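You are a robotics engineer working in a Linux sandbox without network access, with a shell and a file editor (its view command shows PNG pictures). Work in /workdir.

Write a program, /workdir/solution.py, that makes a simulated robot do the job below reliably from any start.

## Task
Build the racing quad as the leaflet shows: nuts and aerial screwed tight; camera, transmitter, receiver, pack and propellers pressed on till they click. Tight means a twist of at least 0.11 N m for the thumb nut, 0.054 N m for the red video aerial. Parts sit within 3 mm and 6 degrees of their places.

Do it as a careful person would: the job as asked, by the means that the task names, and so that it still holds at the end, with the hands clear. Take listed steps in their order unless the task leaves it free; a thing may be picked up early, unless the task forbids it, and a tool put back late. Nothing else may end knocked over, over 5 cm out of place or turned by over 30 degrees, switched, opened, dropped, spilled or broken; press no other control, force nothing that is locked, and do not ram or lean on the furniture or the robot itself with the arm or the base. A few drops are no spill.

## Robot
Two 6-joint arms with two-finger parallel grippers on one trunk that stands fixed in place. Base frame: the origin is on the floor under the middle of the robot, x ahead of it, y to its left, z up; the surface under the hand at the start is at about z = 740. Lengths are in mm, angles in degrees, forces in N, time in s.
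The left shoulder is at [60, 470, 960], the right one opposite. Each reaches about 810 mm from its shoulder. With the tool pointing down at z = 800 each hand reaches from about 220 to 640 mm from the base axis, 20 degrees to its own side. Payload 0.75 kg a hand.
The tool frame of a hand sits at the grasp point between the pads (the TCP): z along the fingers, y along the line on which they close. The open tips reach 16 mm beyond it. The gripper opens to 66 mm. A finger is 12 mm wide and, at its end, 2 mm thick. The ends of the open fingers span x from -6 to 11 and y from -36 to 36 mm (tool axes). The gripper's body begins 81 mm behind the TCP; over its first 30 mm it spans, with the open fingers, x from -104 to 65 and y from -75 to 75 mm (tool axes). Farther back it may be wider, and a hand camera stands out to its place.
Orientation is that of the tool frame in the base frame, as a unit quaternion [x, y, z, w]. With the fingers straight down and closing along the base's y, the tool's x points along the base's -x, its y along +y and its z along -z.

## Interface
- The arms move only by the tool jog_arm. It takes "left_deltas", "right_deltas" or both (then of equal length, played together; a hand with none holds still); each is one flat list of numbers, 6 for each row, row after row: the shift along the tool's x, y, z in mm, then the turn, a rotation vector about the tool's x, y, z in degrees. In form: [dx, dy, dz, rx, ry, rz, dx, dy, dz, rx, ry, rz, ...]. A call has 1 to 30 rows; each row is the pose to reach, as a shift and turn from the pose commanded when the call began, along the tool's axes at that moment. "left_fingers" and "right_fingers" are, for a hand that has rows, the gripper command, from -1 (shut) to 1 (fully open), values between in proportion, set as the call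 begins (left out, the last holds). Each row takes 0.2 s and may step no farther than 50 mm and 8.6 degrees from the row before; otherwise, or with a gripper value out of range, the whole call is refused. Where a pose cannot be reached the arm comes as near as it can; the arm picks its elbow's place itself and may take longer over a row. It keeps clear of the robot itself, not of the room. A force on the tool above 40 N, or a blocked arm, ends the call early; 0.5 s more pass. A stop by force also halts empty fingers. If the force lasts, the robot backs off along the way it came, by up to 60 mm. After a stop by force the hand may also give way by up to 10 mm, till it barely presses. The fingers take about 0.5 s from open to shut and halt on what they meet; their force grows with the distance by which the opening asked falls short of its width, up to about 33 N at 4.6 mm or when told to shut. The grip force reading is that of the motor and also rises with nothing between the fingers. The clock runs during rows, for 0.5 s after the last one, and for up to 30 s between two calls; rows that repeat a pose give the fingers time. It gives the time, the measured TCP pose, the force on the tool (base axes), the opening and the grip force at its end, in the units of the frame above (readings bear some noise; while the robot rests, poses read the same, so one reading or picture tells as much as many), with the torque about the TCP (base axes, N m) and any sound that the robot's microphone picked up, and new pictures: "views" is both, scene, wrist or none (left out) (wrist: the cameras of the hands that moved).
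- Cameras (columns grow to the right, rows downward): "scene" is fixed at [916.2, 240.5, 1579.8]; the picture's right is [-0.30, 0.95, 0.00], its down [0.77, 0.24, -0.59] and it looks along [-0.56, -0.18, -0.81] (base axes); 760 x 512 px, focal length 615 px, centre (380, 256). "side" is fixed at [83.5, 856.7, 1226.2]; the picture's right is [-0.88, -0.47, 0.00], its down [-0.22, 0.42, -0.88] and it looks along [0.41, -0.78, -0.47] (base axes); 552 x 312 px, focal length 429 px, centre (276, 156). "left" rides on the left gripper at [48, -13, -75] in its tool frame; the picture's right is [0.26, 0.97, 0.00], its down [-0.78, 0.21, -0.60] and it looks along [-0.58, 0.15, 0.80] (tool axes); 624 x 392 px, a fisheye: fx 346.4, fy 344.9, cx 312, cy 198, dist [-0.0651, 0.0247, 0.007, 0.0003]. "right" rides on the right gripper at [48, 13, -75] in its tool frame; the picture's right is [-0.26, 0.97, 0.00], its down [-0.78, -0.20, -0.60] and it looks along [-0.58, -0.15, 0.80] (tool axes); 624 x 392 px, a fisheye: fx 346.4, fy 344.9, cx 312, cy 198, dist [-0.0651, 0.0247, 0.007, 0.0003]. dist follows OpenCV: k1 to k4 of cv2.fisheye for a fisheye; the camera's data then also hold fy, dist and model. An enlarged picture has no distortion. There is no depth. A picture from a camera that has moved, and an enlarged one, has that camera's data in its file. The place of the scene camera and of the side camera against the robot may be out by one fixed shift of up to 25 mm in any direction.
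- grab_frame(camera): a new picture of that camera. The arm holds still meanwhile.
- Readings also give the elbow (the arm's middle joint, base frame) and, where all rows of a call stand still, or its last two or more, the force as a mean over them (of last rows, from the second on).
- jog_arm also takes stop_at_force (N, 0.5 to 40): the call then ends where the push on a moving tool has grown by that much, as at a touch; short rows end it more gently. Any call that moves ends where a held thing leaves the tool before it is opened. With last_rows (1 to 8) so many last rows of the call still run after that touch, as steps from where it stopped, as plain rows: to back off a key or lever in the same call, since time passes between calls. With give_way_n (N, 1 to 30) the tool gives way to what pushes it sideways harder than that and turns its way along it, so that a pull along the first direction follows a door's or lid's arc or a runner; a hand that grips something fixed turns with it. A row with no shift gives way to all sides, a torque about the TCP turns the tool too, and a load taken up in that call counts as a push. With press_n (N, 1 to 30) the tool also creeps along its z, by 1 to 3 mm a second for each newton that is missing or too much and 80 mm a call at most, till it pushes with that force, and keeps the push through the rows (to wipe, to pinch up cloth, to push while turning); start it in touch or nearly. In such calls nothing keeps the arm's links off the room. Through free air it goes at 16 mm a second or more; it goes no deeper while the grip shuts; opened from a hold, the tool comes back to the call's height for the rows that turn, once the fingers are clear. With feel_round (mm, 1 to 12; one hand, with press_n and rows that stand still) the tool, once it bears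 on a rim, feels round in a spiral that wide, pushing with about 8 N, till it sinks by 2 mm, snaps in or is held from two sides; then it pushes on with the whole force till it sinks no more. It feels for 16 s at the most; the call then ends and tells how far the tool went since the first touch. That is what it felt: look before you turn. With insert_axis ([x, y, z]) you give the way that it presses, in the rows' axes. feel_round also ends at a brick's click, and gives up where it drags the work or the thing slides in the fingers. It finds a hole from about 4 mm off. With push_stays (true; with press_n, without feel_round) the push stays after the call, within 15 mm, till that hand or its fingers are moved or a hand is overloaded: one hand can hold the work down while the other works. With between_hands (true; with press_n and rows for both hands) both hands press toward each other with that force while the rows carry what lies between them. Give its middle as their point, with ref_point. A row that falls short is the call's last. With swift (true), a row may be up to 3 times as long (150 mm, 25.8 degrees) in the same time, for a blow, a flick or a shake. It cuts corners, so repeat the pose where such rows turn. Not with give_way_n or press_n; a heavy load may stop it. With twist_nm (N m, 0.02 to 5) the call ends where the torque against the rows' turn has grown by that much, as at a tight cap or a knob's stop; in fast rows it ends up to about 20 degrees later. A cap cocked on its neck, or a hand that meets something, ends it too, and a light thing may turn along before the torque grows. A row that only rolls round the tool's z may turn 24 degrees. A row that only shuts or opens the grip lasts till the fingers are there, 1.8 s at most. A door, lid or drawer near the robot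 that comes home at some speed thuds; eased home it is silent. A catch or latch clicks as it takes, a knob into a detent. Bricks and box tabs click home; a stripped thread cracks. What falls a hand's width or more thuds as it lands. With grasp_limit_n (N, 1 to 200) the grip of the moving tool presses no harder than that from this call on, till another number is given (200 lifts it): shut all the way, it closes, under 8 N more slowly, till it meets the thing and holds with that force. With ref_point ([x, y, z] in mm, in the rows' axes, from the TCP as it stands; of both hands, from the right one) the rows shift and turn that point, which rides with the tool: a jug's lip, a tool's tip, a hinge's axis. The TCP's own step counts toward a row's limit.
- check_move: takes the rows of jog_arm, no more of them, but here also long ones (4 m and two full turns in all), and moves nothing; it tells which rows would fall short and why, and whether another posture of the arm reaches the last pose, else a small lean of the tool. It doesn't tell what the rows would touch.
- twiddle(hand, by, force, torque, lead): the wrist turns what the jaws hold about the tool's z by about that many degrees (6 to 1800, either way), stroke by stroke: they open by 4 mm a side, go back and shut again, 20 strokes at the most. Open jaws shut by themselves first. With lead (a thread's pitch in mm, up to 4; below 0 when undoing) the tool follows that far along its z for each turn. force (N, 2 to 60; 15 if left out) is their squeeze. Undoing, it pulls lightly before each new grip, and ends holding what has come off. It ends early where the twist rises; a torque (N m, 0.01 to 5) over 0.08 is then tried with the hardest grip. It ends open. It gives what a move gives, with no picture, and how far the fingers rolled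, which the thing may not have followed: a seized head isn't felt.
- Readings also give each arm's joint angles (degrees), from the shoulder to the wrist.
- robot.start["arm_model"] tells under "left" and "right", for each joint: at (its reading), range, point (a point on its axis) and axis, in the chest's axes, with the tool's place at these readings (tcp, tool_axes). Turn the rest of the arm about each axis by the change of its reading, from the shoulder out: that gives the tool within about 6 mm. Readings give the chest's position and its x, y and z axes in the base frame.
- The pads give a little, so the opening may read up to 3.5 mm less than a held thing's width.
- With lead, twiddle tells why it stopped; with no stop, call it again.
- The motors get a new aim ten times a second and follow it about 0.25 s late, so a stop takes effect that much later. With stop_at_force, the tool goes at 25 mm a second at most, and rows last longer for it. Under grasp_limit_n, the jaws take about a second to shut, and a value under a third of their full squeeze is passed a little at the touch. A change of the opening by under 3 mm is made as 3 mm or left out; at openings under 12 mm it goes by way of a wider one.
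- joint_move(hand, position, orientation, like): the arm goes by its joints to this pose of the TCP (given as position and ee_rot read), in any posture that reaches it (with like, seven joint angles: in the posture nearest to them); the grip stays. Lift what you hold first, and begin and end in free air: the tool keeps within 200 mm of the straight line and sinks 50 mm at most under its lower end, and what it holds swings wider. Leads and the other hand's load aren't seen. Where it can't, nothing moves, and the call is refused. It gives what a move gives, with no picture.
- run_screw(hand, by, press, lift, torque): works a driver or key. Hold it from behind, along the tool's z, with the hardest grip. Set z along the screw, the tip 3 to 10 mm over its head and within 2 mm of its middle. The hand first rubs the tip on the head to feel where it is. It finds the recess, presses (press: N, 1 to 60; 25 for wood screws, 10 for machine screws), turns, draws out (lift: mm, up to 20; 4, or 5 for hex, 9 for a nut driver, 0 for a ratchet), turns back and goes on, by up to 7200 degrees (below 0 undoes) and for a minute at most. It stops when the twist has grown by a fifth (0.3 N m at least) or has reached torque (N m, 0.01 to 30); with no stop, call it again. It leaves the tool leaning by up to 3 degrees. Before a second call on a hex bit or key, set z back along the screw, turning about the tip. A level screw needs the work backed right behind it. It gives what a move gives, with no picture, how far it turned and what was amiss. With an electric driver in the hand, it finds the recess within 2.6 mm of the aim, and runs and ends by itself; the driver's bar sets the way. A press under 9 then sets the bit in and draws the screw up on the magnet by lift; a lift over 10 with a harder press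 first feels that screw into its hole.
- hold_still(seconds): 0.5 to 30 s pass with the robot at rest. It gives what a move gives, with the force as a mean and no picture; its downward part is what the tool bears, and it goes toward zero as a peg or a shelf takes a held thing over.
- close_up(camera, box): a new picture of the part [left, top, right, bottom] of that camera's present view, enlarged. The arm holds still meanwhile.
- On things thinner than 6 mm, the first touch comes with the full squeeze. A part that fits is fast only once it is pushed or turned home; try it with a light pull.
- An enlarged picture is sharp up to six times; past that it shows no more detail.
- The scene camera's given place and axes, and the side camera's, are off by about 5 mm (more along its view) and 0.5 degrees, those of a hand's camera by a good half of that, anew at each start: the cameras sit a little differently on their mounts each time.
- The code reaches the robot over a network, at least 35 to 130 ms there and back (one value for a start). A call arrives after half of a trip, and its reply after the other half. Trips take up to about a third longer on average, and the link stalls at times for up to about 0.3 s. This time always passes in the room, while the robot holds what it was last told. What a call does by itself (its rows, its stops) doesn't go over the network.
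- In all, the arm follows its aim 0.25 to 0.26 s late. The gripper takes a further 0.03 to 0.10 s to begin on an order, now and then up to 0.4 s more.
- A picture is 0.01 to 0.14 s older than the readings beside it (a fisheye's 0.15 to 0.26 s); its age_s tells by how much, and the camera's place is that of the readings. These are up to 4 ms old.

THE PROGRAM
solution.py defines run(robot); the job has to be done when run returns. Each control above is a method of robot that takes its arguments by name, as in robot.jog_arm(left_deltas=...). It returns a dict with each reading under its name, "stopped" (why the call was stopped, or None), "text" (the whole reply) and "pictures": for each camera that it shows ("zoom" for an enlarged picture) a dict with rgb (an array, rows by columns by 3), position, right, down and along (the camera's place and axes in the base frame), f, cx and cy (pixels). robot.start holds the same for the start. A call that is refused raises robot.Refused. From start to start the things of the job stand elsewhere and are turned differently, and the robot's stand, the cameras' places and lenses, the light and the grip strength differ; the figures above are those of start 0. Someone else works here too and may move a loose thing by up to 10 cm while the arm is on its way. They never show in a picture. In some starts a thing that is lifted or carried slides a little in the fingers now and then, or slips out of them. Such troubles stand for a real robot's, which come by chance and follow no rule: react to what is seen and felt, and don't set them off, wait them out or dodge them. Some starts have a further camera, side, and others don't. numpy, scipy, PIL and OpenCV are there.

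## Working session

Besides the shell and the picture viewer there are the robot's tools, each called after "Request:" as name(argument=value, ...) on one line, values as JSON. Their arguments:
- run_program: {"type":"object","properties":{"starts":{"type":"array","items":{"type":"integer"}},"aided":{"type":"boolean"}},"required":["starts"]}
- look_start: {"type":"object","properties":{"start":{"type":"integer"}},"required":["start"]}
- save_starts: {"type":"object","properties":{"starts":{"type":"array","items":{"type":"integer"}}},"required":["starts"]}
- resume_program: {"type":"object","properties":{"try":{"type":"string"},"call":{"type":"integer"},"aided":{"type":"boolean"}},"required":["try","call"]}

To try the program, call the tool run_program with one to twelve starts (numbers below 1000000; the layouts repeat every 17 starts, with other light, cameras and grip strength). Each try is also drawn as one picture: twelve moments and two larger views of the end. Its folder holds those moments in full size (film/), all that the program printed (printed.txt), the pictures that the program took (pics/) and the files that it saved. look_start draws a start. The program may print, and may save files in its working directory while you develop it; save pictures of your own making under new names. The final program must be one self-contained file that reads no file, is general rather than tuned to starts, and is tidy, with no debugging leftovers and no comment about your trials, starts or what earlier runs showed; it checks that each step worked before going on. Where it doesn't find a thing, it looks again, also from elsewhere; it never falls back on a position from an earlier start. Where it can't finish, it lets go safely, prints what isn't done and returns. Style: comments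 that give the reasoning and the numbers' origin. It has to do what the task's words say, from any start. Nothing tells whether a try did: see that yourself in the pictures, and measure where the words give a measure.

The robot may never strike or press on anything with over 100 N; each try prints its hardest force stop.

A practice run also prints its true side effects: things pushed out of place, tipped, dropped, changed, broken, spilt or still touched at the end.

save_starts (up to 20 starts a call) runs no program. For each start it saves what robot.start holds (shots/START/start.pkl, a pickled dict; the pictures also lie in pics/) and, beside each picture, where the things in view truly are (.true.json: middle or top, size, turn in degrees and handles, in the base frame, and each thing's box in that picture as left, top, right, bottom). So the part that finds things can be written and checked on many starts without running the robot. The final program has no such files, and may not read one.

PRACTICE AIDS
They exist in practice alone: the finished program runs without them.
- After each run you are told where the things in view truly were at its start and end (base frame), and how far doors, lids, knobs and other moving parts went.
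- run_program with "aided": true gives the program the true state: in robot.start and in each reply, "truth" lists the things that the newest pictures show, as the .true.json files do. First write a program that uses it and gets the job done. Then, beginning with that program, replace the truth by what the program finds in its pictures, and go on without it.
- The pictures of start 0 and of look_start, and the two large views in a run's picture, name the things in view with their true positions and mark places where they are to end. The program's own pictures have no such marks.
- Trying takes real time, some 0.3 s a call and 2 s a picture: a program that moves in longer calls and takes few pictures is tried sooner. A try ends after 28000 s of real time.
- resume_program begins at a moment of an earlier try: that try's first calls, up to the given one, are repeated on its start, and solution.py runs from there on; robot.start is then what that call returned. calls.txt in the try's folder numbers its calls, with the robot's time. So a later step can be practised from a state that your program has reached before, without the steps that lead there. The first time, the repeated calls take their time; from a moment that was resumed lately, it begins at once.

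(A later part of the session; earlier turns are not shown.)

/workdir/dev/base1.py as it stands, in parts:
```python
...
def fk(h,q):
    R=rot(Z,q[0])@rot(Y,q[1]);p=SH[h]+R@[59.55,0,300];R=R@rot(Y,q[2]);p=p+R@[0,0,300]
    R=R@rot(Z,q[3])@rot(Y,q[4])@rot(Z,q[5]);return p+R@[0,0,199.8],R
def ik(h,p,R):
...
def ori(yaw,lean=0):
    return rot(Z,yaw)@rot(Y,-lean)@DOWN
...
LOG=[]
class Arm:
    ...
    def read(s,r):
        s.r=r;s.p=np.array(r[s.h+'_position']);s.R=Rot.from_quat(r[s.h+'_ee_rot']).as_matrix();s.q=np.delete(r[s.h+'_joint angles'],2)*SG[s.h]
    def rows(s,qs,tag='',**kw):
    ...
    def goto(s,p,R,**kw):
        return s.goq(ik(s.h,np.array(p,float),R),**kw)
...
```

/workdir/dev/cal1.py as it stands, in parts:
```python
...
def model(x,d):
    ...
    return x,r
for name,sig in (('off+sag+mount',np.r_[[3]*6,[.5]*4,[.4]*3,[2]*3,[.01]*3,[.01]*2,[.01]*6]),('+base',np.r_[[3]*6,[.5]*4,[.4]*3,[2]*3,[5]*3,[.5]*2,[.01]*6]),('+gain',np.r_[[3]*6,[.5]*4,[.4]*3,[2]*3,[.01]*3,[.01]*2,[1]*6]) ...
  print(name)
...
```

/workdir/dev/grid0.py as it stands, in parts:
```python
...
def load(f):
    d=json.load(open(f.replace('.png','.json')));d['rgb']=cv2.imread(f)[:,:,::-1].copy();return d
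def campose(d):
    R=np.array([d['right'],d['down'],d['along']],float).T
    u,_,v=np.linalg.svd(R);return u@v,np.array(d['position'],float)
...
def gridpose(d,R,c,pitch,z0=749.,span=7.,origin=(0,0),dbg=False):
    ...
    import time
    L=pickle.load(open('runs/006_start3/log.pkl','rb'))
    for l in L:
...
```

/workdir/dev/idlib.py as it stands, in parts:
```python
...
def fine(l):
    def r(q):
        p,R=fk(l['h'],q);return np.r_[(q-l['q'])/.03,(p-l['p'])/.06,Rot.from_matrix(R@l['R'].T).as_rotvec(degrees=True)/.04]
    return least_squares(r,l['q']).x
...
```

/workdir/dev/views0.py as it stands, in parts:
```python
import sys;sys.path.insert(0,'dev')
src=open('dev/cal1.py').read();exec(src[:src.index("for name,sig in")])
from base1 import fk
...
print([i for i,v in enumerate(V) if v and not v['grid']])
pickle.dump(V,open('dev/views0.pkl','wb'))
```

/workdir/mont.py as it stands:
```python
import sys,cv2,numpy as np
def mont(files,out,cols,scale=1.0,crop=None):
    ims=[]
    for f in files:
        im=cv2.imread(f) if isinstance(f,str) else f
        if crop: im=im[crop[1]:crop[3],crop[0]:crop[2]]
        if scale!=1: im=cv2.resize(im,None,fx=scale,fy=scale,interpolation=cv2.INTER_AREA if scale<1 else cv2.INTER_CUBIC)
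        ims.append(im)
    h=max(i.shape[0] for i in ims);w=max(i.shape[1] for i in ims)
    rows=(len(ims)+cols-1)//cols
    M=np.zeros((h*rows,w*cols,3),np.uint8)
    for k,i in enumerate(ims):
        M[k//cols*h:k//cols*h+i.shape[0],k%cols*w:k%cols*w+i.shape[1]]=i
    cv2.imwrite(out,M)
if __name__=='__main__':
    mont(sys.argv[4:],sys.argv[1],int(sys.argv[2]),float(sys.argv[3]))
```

View /workdir/pics/m4.png

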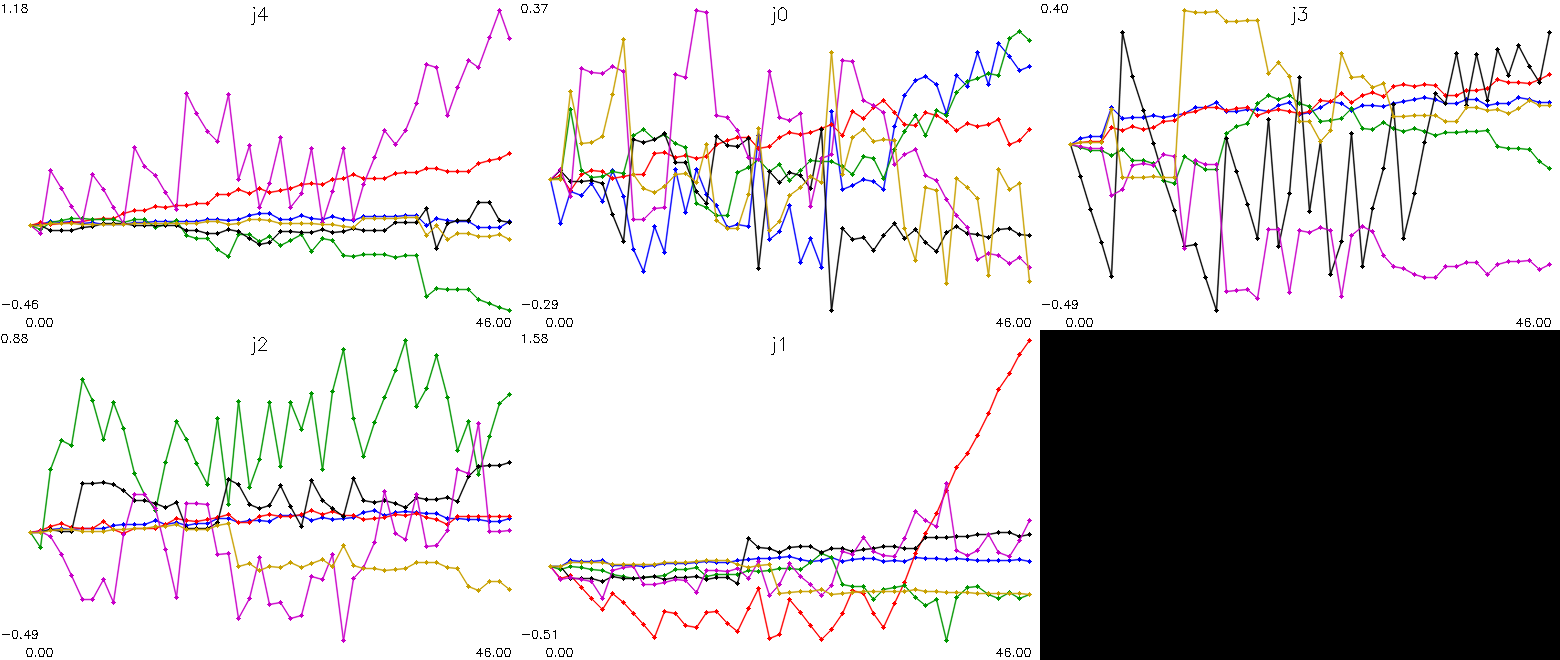

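```bash
cd /workdir
cat dev/base1.py > solution.py; cat >> solution.py <<'E'
def run(robot):
  try:
    L=Arm(robot,'left');A=Arm(robot,'right');rng=np.random.default_rng(0)
    L.goto([250,400,1000],ori(0))
    p0=np.array([470,-80,880.]);R0=ori(30,15);A.goto(p0,R0);q0=A.cq.copy()
    up=ik('right',p0+[0,0,15],R0)-q0
    for tag,d,prof in (('all',[-.7,-2.5,-1.5,1.5,1.5,1.5],[1,1,.5,0]),('allslow',[-.7,-2.5,-1.5,1.5,1.5,1.5],[1,1,.8,.6,.4,.2,0]),('allfast',[-.7,-2.5,-1.5,1.5,1.5,1.5],[1,1,0]),('allbig',[-2,-5,-3,4,4,4],[1,1,.6,.3,.1,0]),
        ('wrist',[0,0,0,1.3,1.3,0],[1,1,0]),('wristbig',[0,0,0,2.5,2.5,0],[1,1,.5,0]),('wristslow',[0,0,0,1.5,1.5,0],[1,1,.75,.5,.25,0]),('cart',up,[1,1,.66,.33,0]),('j2',[0,-3,0,0,0,0],[1,1,.66,.33,0]),('j1',[-.7,0,0,0,0,0],[1,1,0])):
        d=np.array(d)
        for i in range(10):
            q=q0+rng.uniform(-.15,.15,6)*(d!=0)*(np.abs(d)>.5)
            A.rows([q+d*a for a in prof],tag=tag)
    for amp in (-.3,-.4,-.5,-.6,-.7,.3,.4,.5,.6,.7,.8,.9):
        for i in range(3): A.rows([q0+amp*np.eye(6)[4],q0],tag='pulse')
  finally:
    pickle.dump(LOG,open('log.pkl','wb'))
E
```

```text
(no output)
```

Request:
run_program(starts=[12])

```text
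start 12: the program crashed; ended at 53 s after 33 calls; force stops 0; side effects: none; picture: runs/011_start12/film.png
truly, at the start (base frame, mm): motor arm middle [318.0, 193.0, 756.0], turned -91.0 degrees; motor arm middle [494.0, 131.0, 765.0], turned 30.0 degrees; motor arm middle [446.0, 246.0, 768.0], turned -90.0 degrees; motor arm middle [488.0, 246.0, 768.0], turned -90.0 degrees; speed controller middle [367.0, 29.0, 753.0], turned 113.0 degrees; flight controller middle [601.0, 109.0, 753.0], turned 167.0 degrees; top plate middle [570.0, 254.0, 763.0], turned 0.0 degrees; nose camera middle [568.0, 48.0, 758.0], turned 77.0 degrees; video transmitter middle [306.0, -87.0, 752.0], turned -97.0 degrees; thumb nut middle [403.0, -248.0, 754.0], turned 43.0 degrees; thumb nut middle [368.0, -92.0, 754.0], turned 8.0 degrees; thumb nut middle [613.0, -187.0, 754.0], turned -142.0 degrees; thumb nut middle [604.0, -133.0, 754.0], turned -54.0 degrees; satellite receiver middle [539.0, -131.0, 755.0], turned -166.0 degrees; yellow race pack middle [471.0, -181.0, 762.0], turned -137.0 degrees; red video aerial middle [560.0, -320.0, 786.0], turned -90.0 degrees
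truly, at the end (base frame, mm): motor arm middle [318.0, 193.0, 756.0], turned -91.0 degrees; motor arm middle [494.0, 131.0, 765.0], turned 30.0 degrees; motor arm middle [446.0, 246.0, 768.0], turned -90.0 degrees; motor arm middle [488.0, 246.0, 768.0], turned -90.0 degrees; speed controller middle [367.0, 29.0, 753.0], turned 113.0 degrees; flight controller middle [601.0, 109.0, 753.0], turned 167.0 degrees; top plate middle [570.0, 254.0, 763.0], turned 0.0 degrees; nose camera middle [568.0, 48.0, 758.0], turned 77.0 degrees; video transmitter middle [306.0, -87.0, 752.0], turned -97.0 degrees; thumb nut middle [403.0, -248.0, 754.0], turned 43.0 degrees; thumb nut middle [368.0, -92.0, 754.0], turned 8.0 degrees; thumb nut middle [613.0, -187.0, 754.0], turned -142.0 degrees; thumb nut middle [604.0, -133.0, 754.0], turned -54.0 degrees; satellite receiver middle [539.0, -131.0, 755.0], turned -166.0 degrees; yellow race pack middle [471.0, -181.0, 762.0], turned -137.0 degrees; red video aerial middle [560.0, -320.0, 786.0], turned -90.0 degrees
Traceback (most recent call last):
  File "solution.py", line 73, in run
    A.rows([q+d*a for a in prof],tag=tag)
    ~~~~~~^^^^^^^^^^^^^^^^^^^^^^^^^^^^^^^
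  File "solution.py", line 37, in rows
    r=s.robot.jog_arm(**{s.h+'_deltas':[float(v) for v in np.ravel(rows)]},**kw)
Refused: row 1 steps farther than a row can; nothing moved
```

```bash
cd /workdir; python3 - <<'E'
exec(open('dev/idlib.py').read())
L=pickle.load(open('runs/011_start12/log.pkl','rb'))
for tag in ('all','allslow','allfast','allbig','wrist','wristbig','wristslow','cart','j2','j1','pulse'):
    M=[l for l in L if l['tag']==tag][1:];C=np.array([l['cq'] for l in M]);Q=np.array([fine(l) for l in M]);E=Q-C
    P=np.array([l['p']-fk('right',l['cq'])[0] for l in M])
    print(tag.ljust(9),E.mean(0),E.std(0),P.std(0))
print(E[:,4])
E
```

```text
all       [-0.14 -0.35 -0.47  0.19  0.30  0.13] [ 0.07  0.21  0.41  0.11  0.36  0.17] [ 0.66  0.55  0.69]
allslow   [-0.18 -0.31 -0.41  0.20  0.27  0.10] [ 0.08  0.11  0.24  0.13  0.18  0.24] [ 0.56  0.47  0.78]
allfast   [-0.12 -0.42 -0.42  0.24  0.28  0.21] [ 0.09  0.28  0.46  0.12  0.29  0.17] [ 1.22  0.67  0.56]
allbig    nan nan nan
wrist     nan nan nan
wristbig  nan nan nan
wristslow nan nan nan
cart      nan nan nan
j2        nan nan nan
j1        nan nan nan
pulse     nan nan nan<stdin>:6: RuntimeWarning: Mean of empty slice.
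numpy/_core/_methods.py:144: RuntimeWarning: invalid value encountered in scalar divide
  ret = ret.dtype.type(ret / rcount)
numpy/_core/_methods.py:222: RuntimeWarning: Degrees of freedom <= 0 for slice
  ret = _var(a, axis=axis, dtype=dtype, out=out, ddof=ddof,
numpy/_core/_methods.py:180: RuntimeWarning: invalid value encountered in divide
  arrmean = um.true_divide(arrmean, div, out=arrmean,
numpy/_core/_methods.py:214: RuntimeWarning: invalid value encountered in scalar divide
  ret = ret.dtype.type(ret / rcount)
Traceback (most recent call last):
  File "<stdin>", line 7, in <module>
IndexError: too many indices for array: array is 1-dimensional, but 2 were indexed
```

```bash
cd /workdir; python3 - <<'E'
s=open('solution.py').read()
s=s.replace("('all',[-.7,-2.5,-1.5,1.5,1.5,1.5],[1,1,.5,0]),('allslow',[-.7,-2.5,-1.5,1.5,1.5,1.5],[1,1,.8,.6,.4,.2,0]),('allfast',[-.7,-2.5,-1.5,1.5,1.5,1.5],[1,1,0]),('allbig',[-2,-5,-3,4,4,4],[1,1,.6,.3,.1,0]),",
"('all',[-.7,-2.5,-1.5,1.5,1.5,1.5],[1,1,.5,0,0,0,0]),('allslow',[-.7,-2.5,-1.5,1.5,1.5,1.5],[1,1,.7,.5,.35,.22,.12,.06,.02,0]),('allbig',[-2,-5,-3,4,4,4],[.5,1,1,.6,.3,.1,0]),('cartslow',up,[1,1,.9,.8,.7,.6,.5,.4,.3,.2,.1,0]),")
s=s.replace("    for amp in (-.3","    for k in range(12):\n        A.rows([q0+up,q0+up,q0+up/2,q0],tag='pre');A.rows([q0-up/3],tag='dn')\n    for amp in (-.3")
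open('solution.py','w').write(s)
E
```

```text
(no output)
```

Request:
run_program(starts=[12])

```text
start 12: the program ran to its end; ended at 259 s after 162 calls; force stops 0; side effects: none; picture: runs/012_start12/film.png
truly, at the start (base frame, mm): motor arm middle [318.0, 193.0, 756.0], turned -91.0 degrees; motor arm middle [494.0, 131.0, 765.0], turned 30.0 degrees; motor arm middle [446.0, 246.0, 768.0], turned -90.0 degrees; motor arm middle [488.0, 246.0, 768.0], turned -90.0 degrees; speed controller middle [367.0, 29.0, 753.0], turned 113.0 degrees; flight controller middle [601.0, 109.0, 753.0], turned 167.0 degrees; top plate middle [570.0, 254.0, 763.0], turned 0.0 degrees; nose camera middle [568.0, 48.0, 758.0], turned 77.0 degrees; video transmitter middle [306.0, -87.0, 752.0], turned -97.0 degrees; thumb nut middle [403.0, -248.0, 754.0], turned 43.0 degrees; thumb nut middle [368.0, -92.0, 754.0], turned 8.0 degrees; thumb nut middle [613.0, -187.0, 754.0], turned -142.0 degrees; thumb nut middle [604.0, -133.0, 754.0], turned -54.0 degrees; satellite receiver middle [539.0, -131.0, 755.0], turned -166.0 degrees; yellow race pack middle [471.0, -181.0, 762.0], turned -137.0 degrees; red video aerial middle [560.0, -320.0, 786.0], turned -90.0 degrees
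truly, at the end (base frame, mm): motor arm middle [318.0, 193.0, 756.0], turned -91.0 degrees; motor arm middle [494.0, 131.0, 765.0], turned 30.0 degrees; motor arm middle [446.0, 246.0, 768.0], turned -90.0 degrees; motor arm middle [488.0, 246.0, 768.0], turned -90.0 degrees; speed controller middle [367.0, 29.0, 753.0], turned 113.0 degrees; flight controller middle [601.0, 109.0, 753.0], turned 167.0 degrees; top plate middle [570.0, 254.0, 763.0], turned 0.0 degrees; nose camera middle [568.0, 48.0, 758.0], turned 77.0 degrees; video transmitter middle [306.0, -87.0, 752.0], turned -97.0 degrees; thumb nut middle [403.0, -248.0, 754.0], turned 43.0 degrees; thumb nut middle [368.0, -92.0, 754.0], turned 8.0 degrees; thumb nut middle [613.0, -187.0, 754.0], turned -142.0 degrees; thumb nut middle [604.0, -133.0, 754.0], turned -54.0 degrees; satellite receiver middle [539.0, -131.0, 755.0], turned -166.0 degrees; yellow race pack middle [471.0, -181.0, 762.0], turned -137.0 degrees; red video aerial middle [560.0, -320.0, 786.0], turned -90.0 degrees
```

```bash
cd /workdir; python3 - <<'E'
exec(open('dev/idlib.py').read())
L=pickle.load(open('runs/012_start12/log.pkl','rb'))
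D={}
for tag in ('all','allslow','allbig','wrist','wristbig','wristslow','cart','cartslow','j2','j1','pre','dn','pulse'):
    M=[l for l in L if l['tag']==tag][1:];C=np.array([l['cq'] for l in M]);Q=np.array([fine(l) for l in M]);E=Q-C
    P=np.array([l['p']-fk('right',l['cq'])[0] for l in M]);D[tag]=P
    print(tag.ljust(9),E.mean(0),E.std(0),P.std(0))
print((D['dn']-D['pre']).T)
print(E[:,4])
E
```

```text
all       [-0.12 -0.37 -0.31  0.19  0.16  0.12] [ 0.08  0.16  0.33  0.14  0.29  0.12] [ 0.72  0.54  0.85]
allslow   [-0.16 -0.37 -0.31  0.14  0.17  0.03] [ 0.06  0.11  0.15  0.15  0.11  0.15] [ 0.42  0.26  0.70]
allbig    [-0.12 -0.33 -0.62  0.14  0.53  0.23] [ 0.06  0.20  0.28  0.07  0.17  0.12] [ 0.54  0.61  0.63]
wrist     [-0.04 -0.03 -0.30  0.27  0.55 -0.07] [ 0.01  0.03  0.03  0.18  0.16  0.19] [ 0.51  0.58  0.39]
wristbig  [-0.06  0.08 -0.23  0.23  0.51 -0.09] [ 0.02  0.03  0.05  0.09  0.20  0.08] [ 0.61  0.59  0.35]
wristslow [-0.05  0.20 -0.37  0.17  0.62 -0.11] [ 0.01  0.03  0.04  0.08  0.14  0.11] [ 0.41  0.41  0.45]
cart      [-0.05  0.15 -0.63  0.03  0.44 -0.15] [ 0.01  0.05  0.25  0.09  0.20  0.07] [ 0.49  0.46  1.59]
cartslow  [-0.04 -0.07 -0.61  0.08  0.43 -0.17] [ 0.01  0.07  0.19  0.07  0.18  0.09] [ 0.41  0.39  1.35]
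j2        [-0.07 -0.21 -0.29  0.00  0.21 -0.10] [ 0.01  0.09  0.06  0.05  0.14  0.12] [ 0.29  0.51  1.05]
j1        [-0.16  0.12 -0.30 -0.04  0.22 -0.04] [ 0.10  0.06  0.08  0.13  0.21  0.13] [ 0.73  0.62  0.62]
pre       [-0.12  0.28 -0.87  0.21  0.66 -0.44] [ 0.01  0.04  0.16  0.02  0.10  0.05] [ 0.37  0.40  0.67]
dn        [-0.12 -0.02 -0.90  0.23  0.69 -0.48] [ 0.01  0.03  0.12  0.01  0.08  0.04] [ 0.34  0.28  0.75]
pulse     [-0.12  0.34 -0.31  0.05  0.39 -0.15] [ 0.02  0.02  0.06  0.11  0.16  0.14] [ 0.47  0.46  0.27]
[[ 0.18  0.98  0.48  0.28  0.38  0.18 -0.12  0.28  0.18  0.08  0.38]
 [ 0.57  1.07  0.47  0.37  0.57  0.17  0.07  0.07  0.37  0.27  0.47]
 [ 3.08  3.98  3.08  2.98  3.78  3.28  2.98  3.08  2.88  1.88  2.78]]
[ 0.43  0.46  0.26  0.25  0.26  0.29  0.29  0.26  0.43  0.07  0.35  0.22  0.12  0.22  0.37  0.48  0.37  0.37  0.26  0.18  0.28  0.50  0.57  0.55  0.54  0.46  0.74  0.67  0.55  0.33  0.55  0.45  0.24
  0.56  0.56]
```

```bash
cd /workdir
python3 - <<'E'
import pickle
from mont import mont
L=pickle.load(open('runs/007_start3/log.pkl','rb'))
g=lambda t:[l['pic']['rgb'][:,:,::-1] for l in L if l['tag']==t]
import cv2
c=lambda i:i[112:512,112:512]
r=lambda i:cv2.resize(i,(400,400),interpolation=cv2.INTER_AREA)
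mont([c(g('rx')[1]),c(g('rx')[2]),c(g('vtx')[0]),c(g('vtx')[4]),r(g('armside')[0]),r(g('armside')[2]),r(g('armside')[3]),c(g('cam')[1]),c(g('cam')[2]),c(g('cam')[4]),c(g('esc')[3]),c(g('vtx')[2])],'pics/m.png',4)
E
```

```text
(no output)
```

View /workdir/pics/m.png

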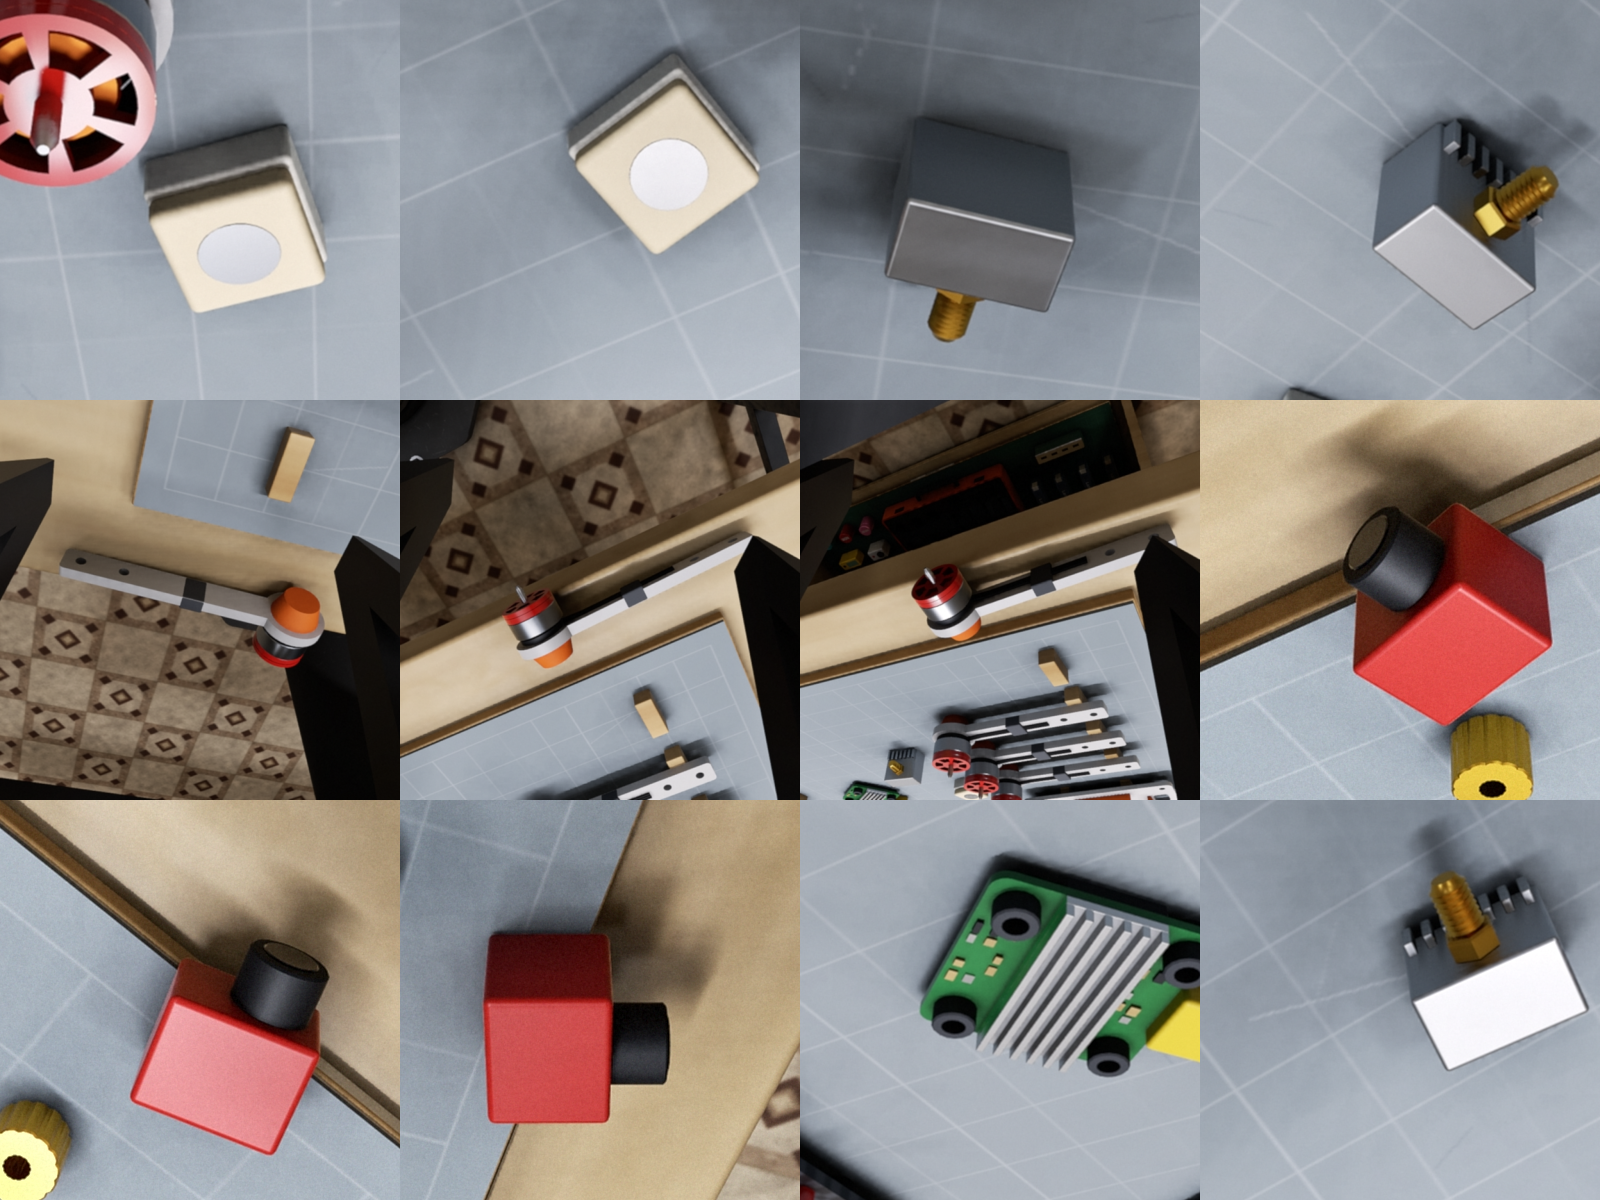

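```bash
mkdir -p /workdir/src; cd /workdir; cat > src/a_geom.py <<'E'
import itertools

import cv2
import numpy as np
from scipy.spatial.transform import Rotation

cv2.setNumThreads(1)

# ============================================================================
# Geometry.  A pose is a 4 x 4 matrix; lengths are mm, angles degrees unless a
# name says otherwise.
# ============================================================================
X, Y, Z = np.eye(3)
EYE = np.eye(4)
SIGNS = list(itertools.product((-1, 1), repeat=2))


def unit(v):
    v = np.asarray(v, float)
    return v / (np.linalg.norm(v, axis=-1, keepdims=True) + 1e-12)


def norm(v):
    return float(np.linalg.norm(v))


def exp_rot(radians):
    return cv2.Rodrigues(np.asarray(radians, float))[0]


def log_rot(R):
    """The rotation vector of R, in radians."""
    return Rotation.from_matrix(R).as_rotvec()


def rot(axis, degrees):
    return exp_rot(unit(axis) * np.radians(degrees))


def angle(a, b):
    return float(np.degrees(np.arccos(np.clip(unit(a) @ unit(b), -1, 1))))


def turn_of(R):
    return float(np.degrees(np.arccos(np.clip((np.trace(R[:3, :3]) - 1) / 2, -1, 1))))


def align(a, b):
    """The smallest rotation that takes the direction a to the direction b."""
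    axis = np.cross(a, b)
    if norm(axis) < 1e-9:
        axis = np.cross(a, X if abs(unit(a)[0]) < 0.9 else Y)
    return rot(axis, angle(a, b))


def heading(v):
    return float(np.degrees(np.arctan2(v[1], v[0])))


def pose(R=None, p=(0, 0, 0)):
    T = np.eye(4)
    if R is not None:
        T[:3, :3] = R
    T[:3, 3] = p
    return T


def shift(*p):
    return pose(None, p if len(p) == 3 else p[0])


def about(point, R):
    """The rotation R about a point, as a pose."""
    return pose(R, point - R @ point)


def inv(T):
    return pose(T[:3, :3].T, -T[:3, :3].T @ T[:3, 3])


def apply(T, points):
    return np.asarray(points, float) @ T[:3, :3].T + T[:3, 3]


def between(A, B, share):
    """The pose that lies this share of the way from A to B."""
    R = A[:3, :3] @ exp_rot(share * log_rot(A[:3, :3].T @ B[:3, :3]))
    return pose(R, A[:3, 3] + share * (B[:3, 3] - A[:3, 3]))


E
cat > src/b_shape.py <<'E'
# ============================================================================
# Shapes.  Every thing is a union of convex solids with flat marks on them.
# One description serves to find a thing, to measure it and to keep clear of it.
# ============================================================================
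# Hue, its tolerance, then the ranges of saturation and of brightness (as a
# share of the mat's), wide enough for shadow on one side and glare on the other.
COLOURS = {
    "red": (358, 13, 0.28, 2, 0.12, 9),
    "orange": (22, 9, 0.58, 2, 0.2, 9),
    "yellow": (48, 11, 0.5, 2, 0.3, 9),
    "gold": (43, 12, 0.62, 2, 0.2, 9),
    "green": (135, 35, 0.25, 2, 0.15, 9),
    "blue": (218, 16, 0.42, 2, 0.25, 9),
    "purple": (282, 22, 0.25, 2, 0.15, 9),
    "wood": (36, 10, 0.2, 0.66, 0.3, 9),
    "cream": (40, 35, 0.05, 0.33, 0.6, 9),
    "white": (0, 999, -1, 0.17, 1.0, 9),
    "pale": (0, 999, -1, 0.3, 0.3, 9),
    "steel": (0, 999, -1, 0.36, 0.1, 9),
    "carbon": (0, 999, -1, 0.45, -1, 0.8),
    "black": (0, 999, -1, 2, -1, 0.55),
    "any": (0, 999, -1, 2, -1, 9),
}
COLOUR_INDEX = {name: i for i, name in enumerate(COLOURS)}
COLOUR_TABLE = np.array(list(COLOURS.values()), np.float32)
TELLING = np.array([name not in ("pale", "steel", "any") for name in COLOURS])
MOST_FACES = 26


def disc(radius, x=0.0, y=0.0, corners=None):
    corners = corners or (24 if radius > 5 else 16 if radius > 1.9 else 12)
    a = np.arange(corners) * 2 * np.pi / corners
    return np.c_[x + radius * np.cos(a), y + radius * np.sin(a)]


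def rect(x0, x1, y0, y1, radius=0.0):
    """A rectangle, anticlockwise, its corners rounded by the radius."""
    (x0, x1), (y0, y1) = sorted((x0, x1)), sorted((y0, y1))
    r = radius
    corners = [(x1 - r, y1 - r), (x0 + r, y1 - r), (x0 + r, y0 + r), (x1 - r, y0 + r)]
    steps = np.radians([0, 30, 60, 90] if r else [0])
    return np.array([(x + r * np.cos(a + k * np.pi / 2), y + r * np.sin(a + k * np.pi / 2))
                     for k, (x, y) in enumerate(corners) for a in steps])


class Solid:
    """The convex body between two outlines of like form at two heights."""

    def __init__(self, colour, low, z0, z1, high=None, at=EYE, bevel=0.0, side=None):
        high = low if high is None else high
        n = len(low)
        V = apply(at, np.r_[np.c_[low, np.full(n, z0)], np.c_[high, np.full(n, z1)]])
        i, j = np.arange(n), np.roll(np.arange(n), -1)
        sides = unit(np.cross(V[n + j] - V[i], V[n + i] - V[j]))
        self.normals = np.r_[sides, [-at[:3, 2]], [at[:3, 2]]]
        offsets = -(V @ self.normals.T).max(0)
        self.planes = np.c_[self.normals, offsets]
        self.vertices, self.bevel = V, bevel
        self.faces = [(a, b, n + b, n + a) for a, b in zip(i, j)] + [tuple(i), tuple(n + i)]
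        self.colours = [COLOUR_INDEX[side or colour]] * n + [COLOUR_INDEX[colour]] * 2
        # Each edge: its two ends and the two faces that meet in it.
        self.edges = np.r_[np.c_[i, j, i, np.full(n, n)], np.c_[n + i, n + j, i, np.full(n, n + 1)],
                           np.c_[j, n + j, i, j]]


def rod(colour, radius, z0, z1, x=0.0, y=0.0, top=None, **more):
    low = disc(radius, x, y)
    return Solid(colour, low, z0, z1, disc(top or radius, x, y, len(low)), **more)


class Mark:
    """A print or an opening in a face that looks along the z of 'at'."""

    def __init__(self, colour, outline, z, at=EYE):
        self.colour, self.outline = COLOUR_INDEX[colour], np.asarray(outline, np.float32)
        self.at = at @ shift(0, 0, z)

    def covers(self, points):
        local = apply(inv(self.at), points)
        return np.array([abs(z) < 0.05 and cv2.pointPolygonTest(self.outline, (x, y), False) >= 0
                         for x, y, z in local.tolist()], bool)


class Shape:
    """Solids and marks, with points spread along their edges and over their faces."""

    def __init__(self, items, step=1.2):
        self.solids = [s for s in items if isinstance(s, Solid)]
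        self.marks = [m for m in items if isinstance(m, Mark)]
        self.vertices = np.concatenate([s.vertices for s in self.solids])
        low, high = self.vertices.min(0), self.vertices.max(0)
        self.centre, self.radius = (low + high) / 2, norm(high - low) / 2
        self.planes = np.array([np.r_[s.planes, s.planes[[0] * (MOST_FACES - len(s.planes))]]
                                for s in self.solids], np.float32)
        self.middles = np.array([s.vertices.mean(0) for s in self.solids])
        self.radii = np.array([np.linalg.norm(s.vertices - s.vertices.mean(0), axis=1).max()
                               for s in self.solids])
        self._sample_edges(step)
        self._sample_faces(1.7 * step)

    def edge_table(self):
        """A row for each edge: ends, face normals, outward way, colours, bevel."""
        rows = []
        for s in self.solids:
            a, b, f, g = s.edges.T
            colours = np.array(s.colours)
            rows.append(np.c_[s.vertices[a], s.vertices[b], s.normals[f], s.normals[g],
                              unit(s.normals[f] + s.normals[g]), colours[f], colours[g],
                              np.full(len(a), s.bevel)])
        for m in self.marks:
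            a = apply(m.at, np.c_[m.outline, np.zeros(len(m.outline))])
            b, up = np.roll(a, -1, 0), np.tile(m.at[:3, 2], (len(a), 1))
            rows.append(np.c_[a, b, up, up, unit(np.cross(b - a, up)),
                              np.tile([m.colour, m.colour, 0], (len(a), 1))])
        return np.concatenate(rows)

    def _sample_edges(self, step):
        table = self.edge_table()
        lengths = np.linalg.norm(table[:, 3:6] - table[:, :3], axis=1)
        counts = np.ceil(lengths / step).astype(int)
        row = np.repeat(np.arange(len(table)), counts)
        share = np.concatenate([(np.arange(n) + 0.5) / n for n in counts])
        t = table[row]
        points = t[:, :3] + share[:, None] * (t[:, 3:6] - t[:, :3])
        n1, n2 = t[:, 6:9], t[:, 9:12]
        bend = (n1 * n2).sum(1)
        # An edge is none where it is buried, or where a face of like colour runs on.
        square = (np.abs(bend) < 0.3)[:, None]
        gone = self.depth(points + 0.1 * (n1 + n2)) < 0
        for a, b, colour in ((n1, n2, t[:, 15]), (n2, n1, t[:, 16])):
            depths = self.depths(points + np.where(square, 0.2 * (b - a), 0.1 * (a + b)))
            alike = np.array([s.colours[-1] for s in self.solids]) == colour[:, None]
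            gone |= ((depths < 0) & alike).any(1) & (self.depth(points + 0.2 * (a + b)) > 0) \
                & (self.depth(points + 0.2 * (a - b)) > 0)
        keep = np.random.default_rng(0).permutation(np.nonzero(~gone)[0])
        t = t[keep]
        self.edge_row, self.edge_share, self.edge_points = row[keep], share[keep], points[keep]
        self.edge_along, self.edge_out = unit(t[:, 3:6] - t[:, :3]), t[:, 12:15]
        self.edge_normals = np.stack([t[:, 6:9], t[:, 9:12]])
        self.edge_colours, self.edge_bevel = t[:, 15:17].T.astype(int), t[:, 17]
        self.edge_length = (lengths / counts)[row[keep]]
        self.edge_printed = bend[keep] > 0.9999
        self.edge_sharp = bend[keep] < 0.8

    def _sample_faces(self, step):
        rng, points, normals, colours = np.random.default_rng(0), [], [], []
        for s in self.solids:
            for face, normal, colour in zip(s.faces, s.normals, s.colours):
                v = s.vertices[list(face)]
                a, b = v[1:-1] - v[0], v[2:] - v[0]
                areas = np.linalg.norm(np.cross(a, b), axis=1) / 2
                count = int(areas.sum() / step ** 2 + rng.random())
                k = rng.choice(len(areas), count, p=areas / areas.sum())
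                u = np.sort(rng.random((count, 2)), axis=1)
                points.append(v[0] + u[:, :1] * a[k] + (u[:, 1:] - u[:, :1]) * b[k])
                normals += [normal] * count
                colours += [colour] * count
        points, normals, colours = np.concatenate(points), np.array(normals), np.array(colours)
        for m in self.marks:
            colours[m.covers(points)] = m.colour
        keep = rng.permutation(np.nonzero(self.depth(points + 0.1 * normals) > 0)[0])
        self.face_points, self.face_normals = points[keep], normals[keep]
        self.face_colours, self.face_area = colours[keep], step ** 2

    def depths(self, points):
        """How far each point lies outside each solid, at the least (below 0: inside)."""
        gap = np.linalg.norm(points[:, None] - self.middles, axis=2) - self.radii
        i, k = np.nonzero(gap < 12)
        planes = self.planes[k]
        exact = (np.einsum("nfc,nc->nf", planes[..., :3], points[i]) + planes[..., 3]).max(1)
        gap[i, k] = np.maximum(exact, gap[i, k])
        return gap

    def depth(self, points):
        return self.depths(points).min(1)

    def hides(self, points, eye, margin=-0.12):
        """Which points the solids, grown by the margin, hide from an eye."""
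        way = eye - points
        to_middle = self.middles - eye
        along = unit(-way) @ to_middle.T
        near = (to_middle ** 2).sum(1) - along ** 2 < (self.radii + abs(margin)) ** 2
        i, k = np.nonzero(near)
        planes = self.planes[k]
        start = np.einsum("nfc,nc->nf", planes[..., :3], points[i].astype(np.float32))
        rate = np.einsum("nfc,nc->nf", planes[..., :3], way[i].astype(np.float32))
        t = -(start + planes[..., 3] - margin) / np.where(np.abs(rate) < 1e-6, 1e-6, rate)
        enter = np.where(rate <= -1e-6, t, 0).max(1)
        leave = np.where(rate > -1e-6, t, 1).min(1)
        hidden = np.zeros(len(points), bool)
        hidden[i[enter < leave]] = True
        return hidden


E
cat > src/c_models.py <<'E'
# ============================================================================
# The kit, measured from close pictures against the mat's 20 mm grid.  Each part
# is drawn as it sits in the finished quad: x to the tail, z up, z = 0 its foot.
# ============================================================================
UNDER = pose(rot(X, 180))
STACK, PEG, POST_X, POST_Y = 15.25, 28.5, 54.5, 21.0
MOTOR = 95.5


def base_plate():
    items = [Solid("carbon", rect(-82.0, 88.0, -27.0, 27.0, 5), -4.0, 0),
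             Solid("carbon", rect(-35.0, 35.0, -35.0, 35.0, 5), -4.0, 0),
             Mark("any", disc(7.0), 0)]
    for s in (-1, 1):
        items += [Mark("any", rect(s * 36.5, s * 48.5, -7.01, 7.01, 3), 0),
                  Solid("wood", rect(-10.0, 10.0, s * 35.5, s * 43.5), -9, 1.0)]
    items += [Solid("wood", rect(x, x + 8, -12.0, 12.0), -9, 1.0) for x in (-90.5, 88.5)]
    for sx, sy in SIGNS:
        for spot, height in ((15.25, 29.0), (28.5, 8.01)):
            items += [rod("steel", 1.5, 0, height, sx * spot, sy * spot),
                      rod("steel", 1.5, height, height + 3.0, sx * spot, sy * spot, top=0.6)]
        x, y = sx * 54.5, sy * 21.0
        items += [rod("red", 3.25, 0, 36.0, x, y), rod("steel", 2.0, 36.0, 49.0, x, y),
                  rod("steel", 2.0, 49.0, 51.0, x, y, top=1.2)]
        for middle, a, b, high in ((-67.5, 9.8, 9.81, 8.0), (73.5, 11.3, 12.3, 8.02)):
            x, y = middle + sx * a, sy * b
            items += [Solid("orange", rect(x, x + sx * 2.4, y - sy * 4.2, y + sy * 2.4), 0, high),
                      Solid("orange", rect(x - sx * 4.2, x + sx * 2.4, y, y + sy * 2.4), 0, high)]
    return Shape(items, 1.5)


def motor_arm():
    """x runs from the inner hole to the motor."""
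    x = 95.5
    return Shape([
        Solid("white", rect(-6.5, x, -6.51, 6.51, 2), 0, 5.0, side="pale"),
        rod("white", 14.0, 0, 5.0, x, side="pale"),
        Solid("black", rect(28.5, x, -2.2, 2.2), 5.0, 6.4),
        Solid("black", rect(44.5, 54.5, -6.9, 6.9), -0.3, 7.0),
        rod("orange", 7.0001, -9.0, 0, x, top=9.01),
        rod("black", 11.0, 5.0, 8.0, x), rod("steel", 12.5, 8.0, 16.0, x),
        rod("red", 12.51, 16.0, 20.0, x), rod("steel", 2.0, 20.0, 28.0, x),
        rod("steel", 2.0, 28.0, 30.0, x, top=0.8),
    ] + [Mark("black", disc(2.21, hole), z, at) for hole in (0, 18.7)
         for z, at in ((5.0, EYE), (0, UNDER))])


def grommets(height):
    return [item for sx, sy in SIGNS for item in (
        rod("black", 4.0, 0, height, sx * STACK, sy * STACK),
        Mark("black", disc(2.2, sx * STACK, sy * STACK), height))]


def speed_controller():
    return Shape(grommets(9.0) + [
        Solid("green", rect(-21.0, 21.0, -21.0, 21.0, 3), 3.7, 5.3),
        Solid("pale", rect(-9.01, 9.01, -21.0, 21.0), 5.3, 8.5),
        Solid("yellow", rect(19.0, 33.0, -8.0, 8.0), 1.0, 8.9, bevel=0.6)])


def flight_controller():
    arrow = [(-18.5, 0), (-12.0, -6.0), (-12.0, -2.2), (-5.5, -2.2), (-5.5, 2.2), (-12.0, 2.2),
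             (-12.0, 6.0)]
    return Shape(grommets(9.0) + [
        Solid("blue", rect(-21.0, 21.0, -21.0, 21.0, 3), 3.7, 5.3),
        Solid("black", rect(-2.0, 10.0, -6.01, 6.01), 5.3, 6.5), Mark("white", arrow, 5.3)
    ] + [Solid("white", rect(-8.0, 8.0, s * 15.0, s * 21.01), 5.3, 8.9, side="pale")
         for s in (-1, 1)])


def nose_camera():
    return Shape([Solid("red", rect(-9.5, 9.5, -9.51, 9.51), 0, 24.0, bevel=1),
                  rod("black", 6.5, 9.5, 18.5, at=pose(rot(Y, -90), (0, 0, 15.0)), bevel=0.5)], 0.8)


def transmitter():
    return Shape([
        Solid("steel", rect(-11.0, 11.0, -12.0, 12.0), 0, 14.0, bevel=0.5),
        Solid("gold", disc(4.6, 5.0, 0, 6), 14.0, 17.0), rod("gold", 3.0, 17.0, 25.5, 5.0),
        rod("gold", 3.0, 25.5, 27.0, 5.0, top=2.0)
    ] + [Solid("steel", rect(-10.0, -3.01, k * 4.0 - 0.7, k * 4.0 + 0.7), 14.0, 16.0)
         for k in (-2.5001, -3 / 2, -1 / 2, 1 / 2, 3 / 2, 2.5001)], 0.8)


def top_plate():
    return Shape([
        Solid("white", rect(-62.0, 63.0, -28.0, 28.0, 5), 0, 3.0, side="pale"),
        Solid("orange", rect(-54.0, -46.0, -4.0, 4.0), 3.0, 8.0, bevel=0.6),
        Solid("orange", rect(-34.0, -31.0, -9.0, 9.0), 3.0, 12.0, bevel=0.6),
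        Solid("orange", rect(40.0, 43.0, -9.0, 9.0), 3.0, 12.0, bevel=0.6),
        Mark("any", rect(42.0, 56.0, -8.01, 8.01, 3), 3.0)
    ] + [Solid("orange", rect(-19.0, 29.0, s * 17.5, s * 20.5), 3.0, 12.0, bevel=0.6) for s in (-1, 1)]
        + [Mark("any", disc(2.3, sx * 54.5, sy * 21.0), z, at) for sx, sy in SIGNS
           for z, at in ((3.0, EYE), (0, UNDER))], 1.5)


def thumb_nut():
    return Shape([rod("gold", 6.9, 0, 11.0), Mark("black", disc(2.2), 11.0),
                  Mark("black", disc(2.2), 0, UNDER)], 0.6)


def race_pack():
    return Shape([
        Solid("yellow", rect(-35.0, 35.0, -17.0, 17.0), 0, 26.0, bevel=2),
        Solid("black", rect(35.0, 45.0, -7.0, 7.0), 12.0, 20.0, bevel=0.6)
    ] + [Mark("black", rect(s * 21.5, s * 27.5, -15, 15), 26.0) for s in (-1, 1)], 1.3)


def receiver():
    return Shape([Solid("white", rect(-11.0, 11.0, -11.0, 11.0), 0, 9.0, bevel=1, side="pale"),
                  Solid("cream", rect(-10.0, 10.0, -10.0, 10.0), 9.0, 13.0, bevel=0.6),
                  Mark("pale", disc(5.0), 13.0)], 0.8)


def aerial():
    return Shape([rod("gold", 5.5, 0, 12.0), rod("gold", 5.5, 12.0, 14.0, top=3.5),
                  rod("black", 2.2, 14.0, 54.0), rod("red", 9.0, 54.0, 70.0),
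                  rod("red", 9.0, 70.0, 74.0, top=5.51)], 1)


def propeller(colour, pitch):
    """The blades lie along y; each is near enough a flat leaf, pitched about its length."""
    leaf = np.array([(3.0, 6), (6.0, 20.0), (6.5, 30.0), (4.5, 42.0), (1.0, 50.0)])
    leaf = np.r_[leaf, leaf[::-1] * (-1, 1)]
    blades = [Solid(colour, leaf, -0.4, 0.4, at=pose(rot(Z, a) @ rot(Y, pitch * 18.0), (0, 0, 4.0)))
              for a in (0, 180)]
    return Shape([rod(colour, 6.3, 0, 8.0), Mark("black", disc(2.0), 8.0)] + blades, 1)


def finger():
    """The finger on the tool's +y side, with its pad in the plane y = 0."""
    return Shape([Solid("black", rect(-20.0, 24.0, 0, 18.0), -25, 16, rect(-4.0, 7.0, 0, 2.0))], 1)


E
cat > src/d_vision.py <<'E'
# ============================================================================
# Pictures, and fitting shapes to them.
# ============================================================================
def likeness(hsv, colour):
    """How well pixels fit the colours of these indices, from 0 to 1."""
    hue, wide, s0, s1, v0, v1 = np.moveaxis(COLOUR_TABLE[colour], -1, 0)
    off = np.abs((hsv[..., 0] - hue + 180) % 360 - 180)
    s, v = hsv[..., 1], hsv[..., 2]
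    least = np.minimum((wide - off) / 8, np.minimum(s - s0, s1 - s) / 0.12)
    return np.clip(0.5 + np.minimum(least, np.minimum(v - v0, v1 - v) / 0.2), 0, 1)


def lookup(image, pixels):
    flat = np.ascontiguousarray(pixels, np.float32).reshape(-1, 2)
    padded = np.resize(flat, (-(-len(flat) // 1000), 1000, 2))
    values = cv2.remap(image, padded, None, cv2.INTER_LINEAR, borderMode=cv2.BORDER_REPLICATE)
    return values.reshape(-1, *image.shape[2:])[:len(flat)].reshape(*pixels.shape[:-1], *image.shape[2:])


class Picture:
    """An enlarged picture (so free of distortion) and the pose of its camera."""

    def __init__(self, data, camera, grey=None):
        self.rgb, self.camera = np.asarray(data["rgb"], np.uint8), camera
        self.f, self.middle = data["f"], np.array([data["cx"], data["cy"]])
        self.size = np.array(self.rgb.shape[1::-1])
        self.blockers = []
        self.grey = self._mat_colour(grey)
        self.forget()

    def forget(self):
        self._hsv, self._slopes = None, {}

    def _mat_colour(self, last):
        """The mat is the largest pale, nearly grey area; it sets the white balance."""
        small = cv2.resize(self.rgb, (78, 78), interpolation=cv2.INTER_AREA).reshape(-1, 3) + 1.0
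        hue = small / small.mean(1, keepdims=True)
        like = (small.mean(1) > 90) & (np.abs(hue - (0.96, 1.0, 1.04)).max(1) < 0.14)
        if last is not None:
            like &= np.abs(hue - last / last.mean()).max(1) < 0.05
        if like.mean() < 0.1:
            return np.array([165.0, 172.0, 178.0]) if last is None else last
        return np.median(small[like], axis=0)

    @property
    def hsv(self):
        """Hue, saturation and brightness, scaled so that the mat is as blue-grey as it is."""
        if self._hsv is None:
            gain = (np.array([0.94, 0.98, 1.0]) / self.grey).astype(np.float32)
            self._hsv = cv2.GaussianBlur(self.rgb.astype(np.float32), (0, 0), 0.8) * gain
        return self._hsv

    def colour_at(self, pixels):
        rgb = lookup(self.hsv, pixels)
        return cv2.cvtColor(rgb.reshape(-1, 1, 3), cv2.COLOR_RGB2HSV).reshape(rgb.shape)

    def slopes(self, blur):
        """The products of the colour slopes, as shares of the brightness around."""
        if blur not in self._slopes:
            smooth = cv2.GaussianBlur(self.rgb.astype(np.float32), (0, 0), blur)
            level = cv2.blur(smooth.mean(2), (int(6 * blur) | 1,) * 2) + 30
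            dx, dy = (cv2.Sobel(smooth, cv2.CV_32F, k, 1 - k) for k in (1, 0))
            sums = np.dstack([np.einsum("ijk,ijk->ij", a, b) for a, b in ((dx, dx), (dx, dy), (dy, dy))])
            self._slopes[blur] = sums * (((blur + 0.8) * 0.18 / level) ** 2)[..., None]
        return self._slopes[blur]

    def edge_strength(self, pixels, normals, blur):
        """The step of colour across lines with these normals, less that along them."""
        xx, xy, yy = np.moveaxis(lookup(self.slopes(blur), pixels), -1, 0)
        nx, ny = normals[..., 0], normals[..., 1]
        across = xx * nx * nx + 2 * xy * nx * ny + yy * ny * ny
        return np.sqrt(np.maximum(across - 3 * (xx + yy - across), 0))

    def project(self, points):
        """Pixels and depths of points of the world."""
        local = (points - self.camera[:3, 3]) @ self.camera[:3, :3]
        return self.middle + self.f * local[..., :2] / np.maximum(local[..., 2:], 1), local[..., 2]

    def rays(self, pixels):
        flat = (np.asarray(pixels, float) - self.middle) / self.f
        return np.concatenate([flat, np.ones_like(flat[..., :1])], -1) @ self.camera[:3, :3].T

    def on_level(self, pixels, z):
        rays, eye = self.rays(pixels), self.camera[:3, 3]
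        return eye + rays * ((z - eye[2]) / np.minimum(rays[..., 2], -1e-3))[..., None]

    def inside(self, pixels, margin=3):
        return ((pixels > margin) & (pixels < self.size - 1 - margin)).all(-1)

    def shows(self, points, others=()):
        """Which points lie in the picture with neither the fingers nor other things before them."""
        pixels, depths = self.project(points)
        seen = self.inside(pixels) & (depths > 20)
        for shape, T, margin in [(s, self.camera @ T, m) for s, T, m in self.blockers] \
                + [(s, T, 0.0) for s, T in others]:
            back = inv(T)
            eye = apply(back, self.camera[:3, 3])
            local = apply(back, points[seen])
            seen[seen] = ~shape.hides(local + (margin + 0.5) * unit(eye - local), eye, margin)
        return seen


def outline(shape, T, picture, others=(), most=600, only=None):
    """The shape's edge points that the picture should show, and what is known of each."""
    eye = apply(inv(T), picture.camera[:3, 3])
    facing = np.einsum("knc,nc->kn", shape.edge_normals, unit(eye - shape.edge_points))
    front = facing > 0
    rim = front[0] != front[1]
    wanted = rim | (facing.min(0) > 0.15) & (shape.edge_sharp | shape.edge_printed)
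    index = np.nonzero(wanted if only is None else wanted & only)[0]
    index = index[picture.inside(picture.project(apply(T, shape.edge_points[index]))[0])]
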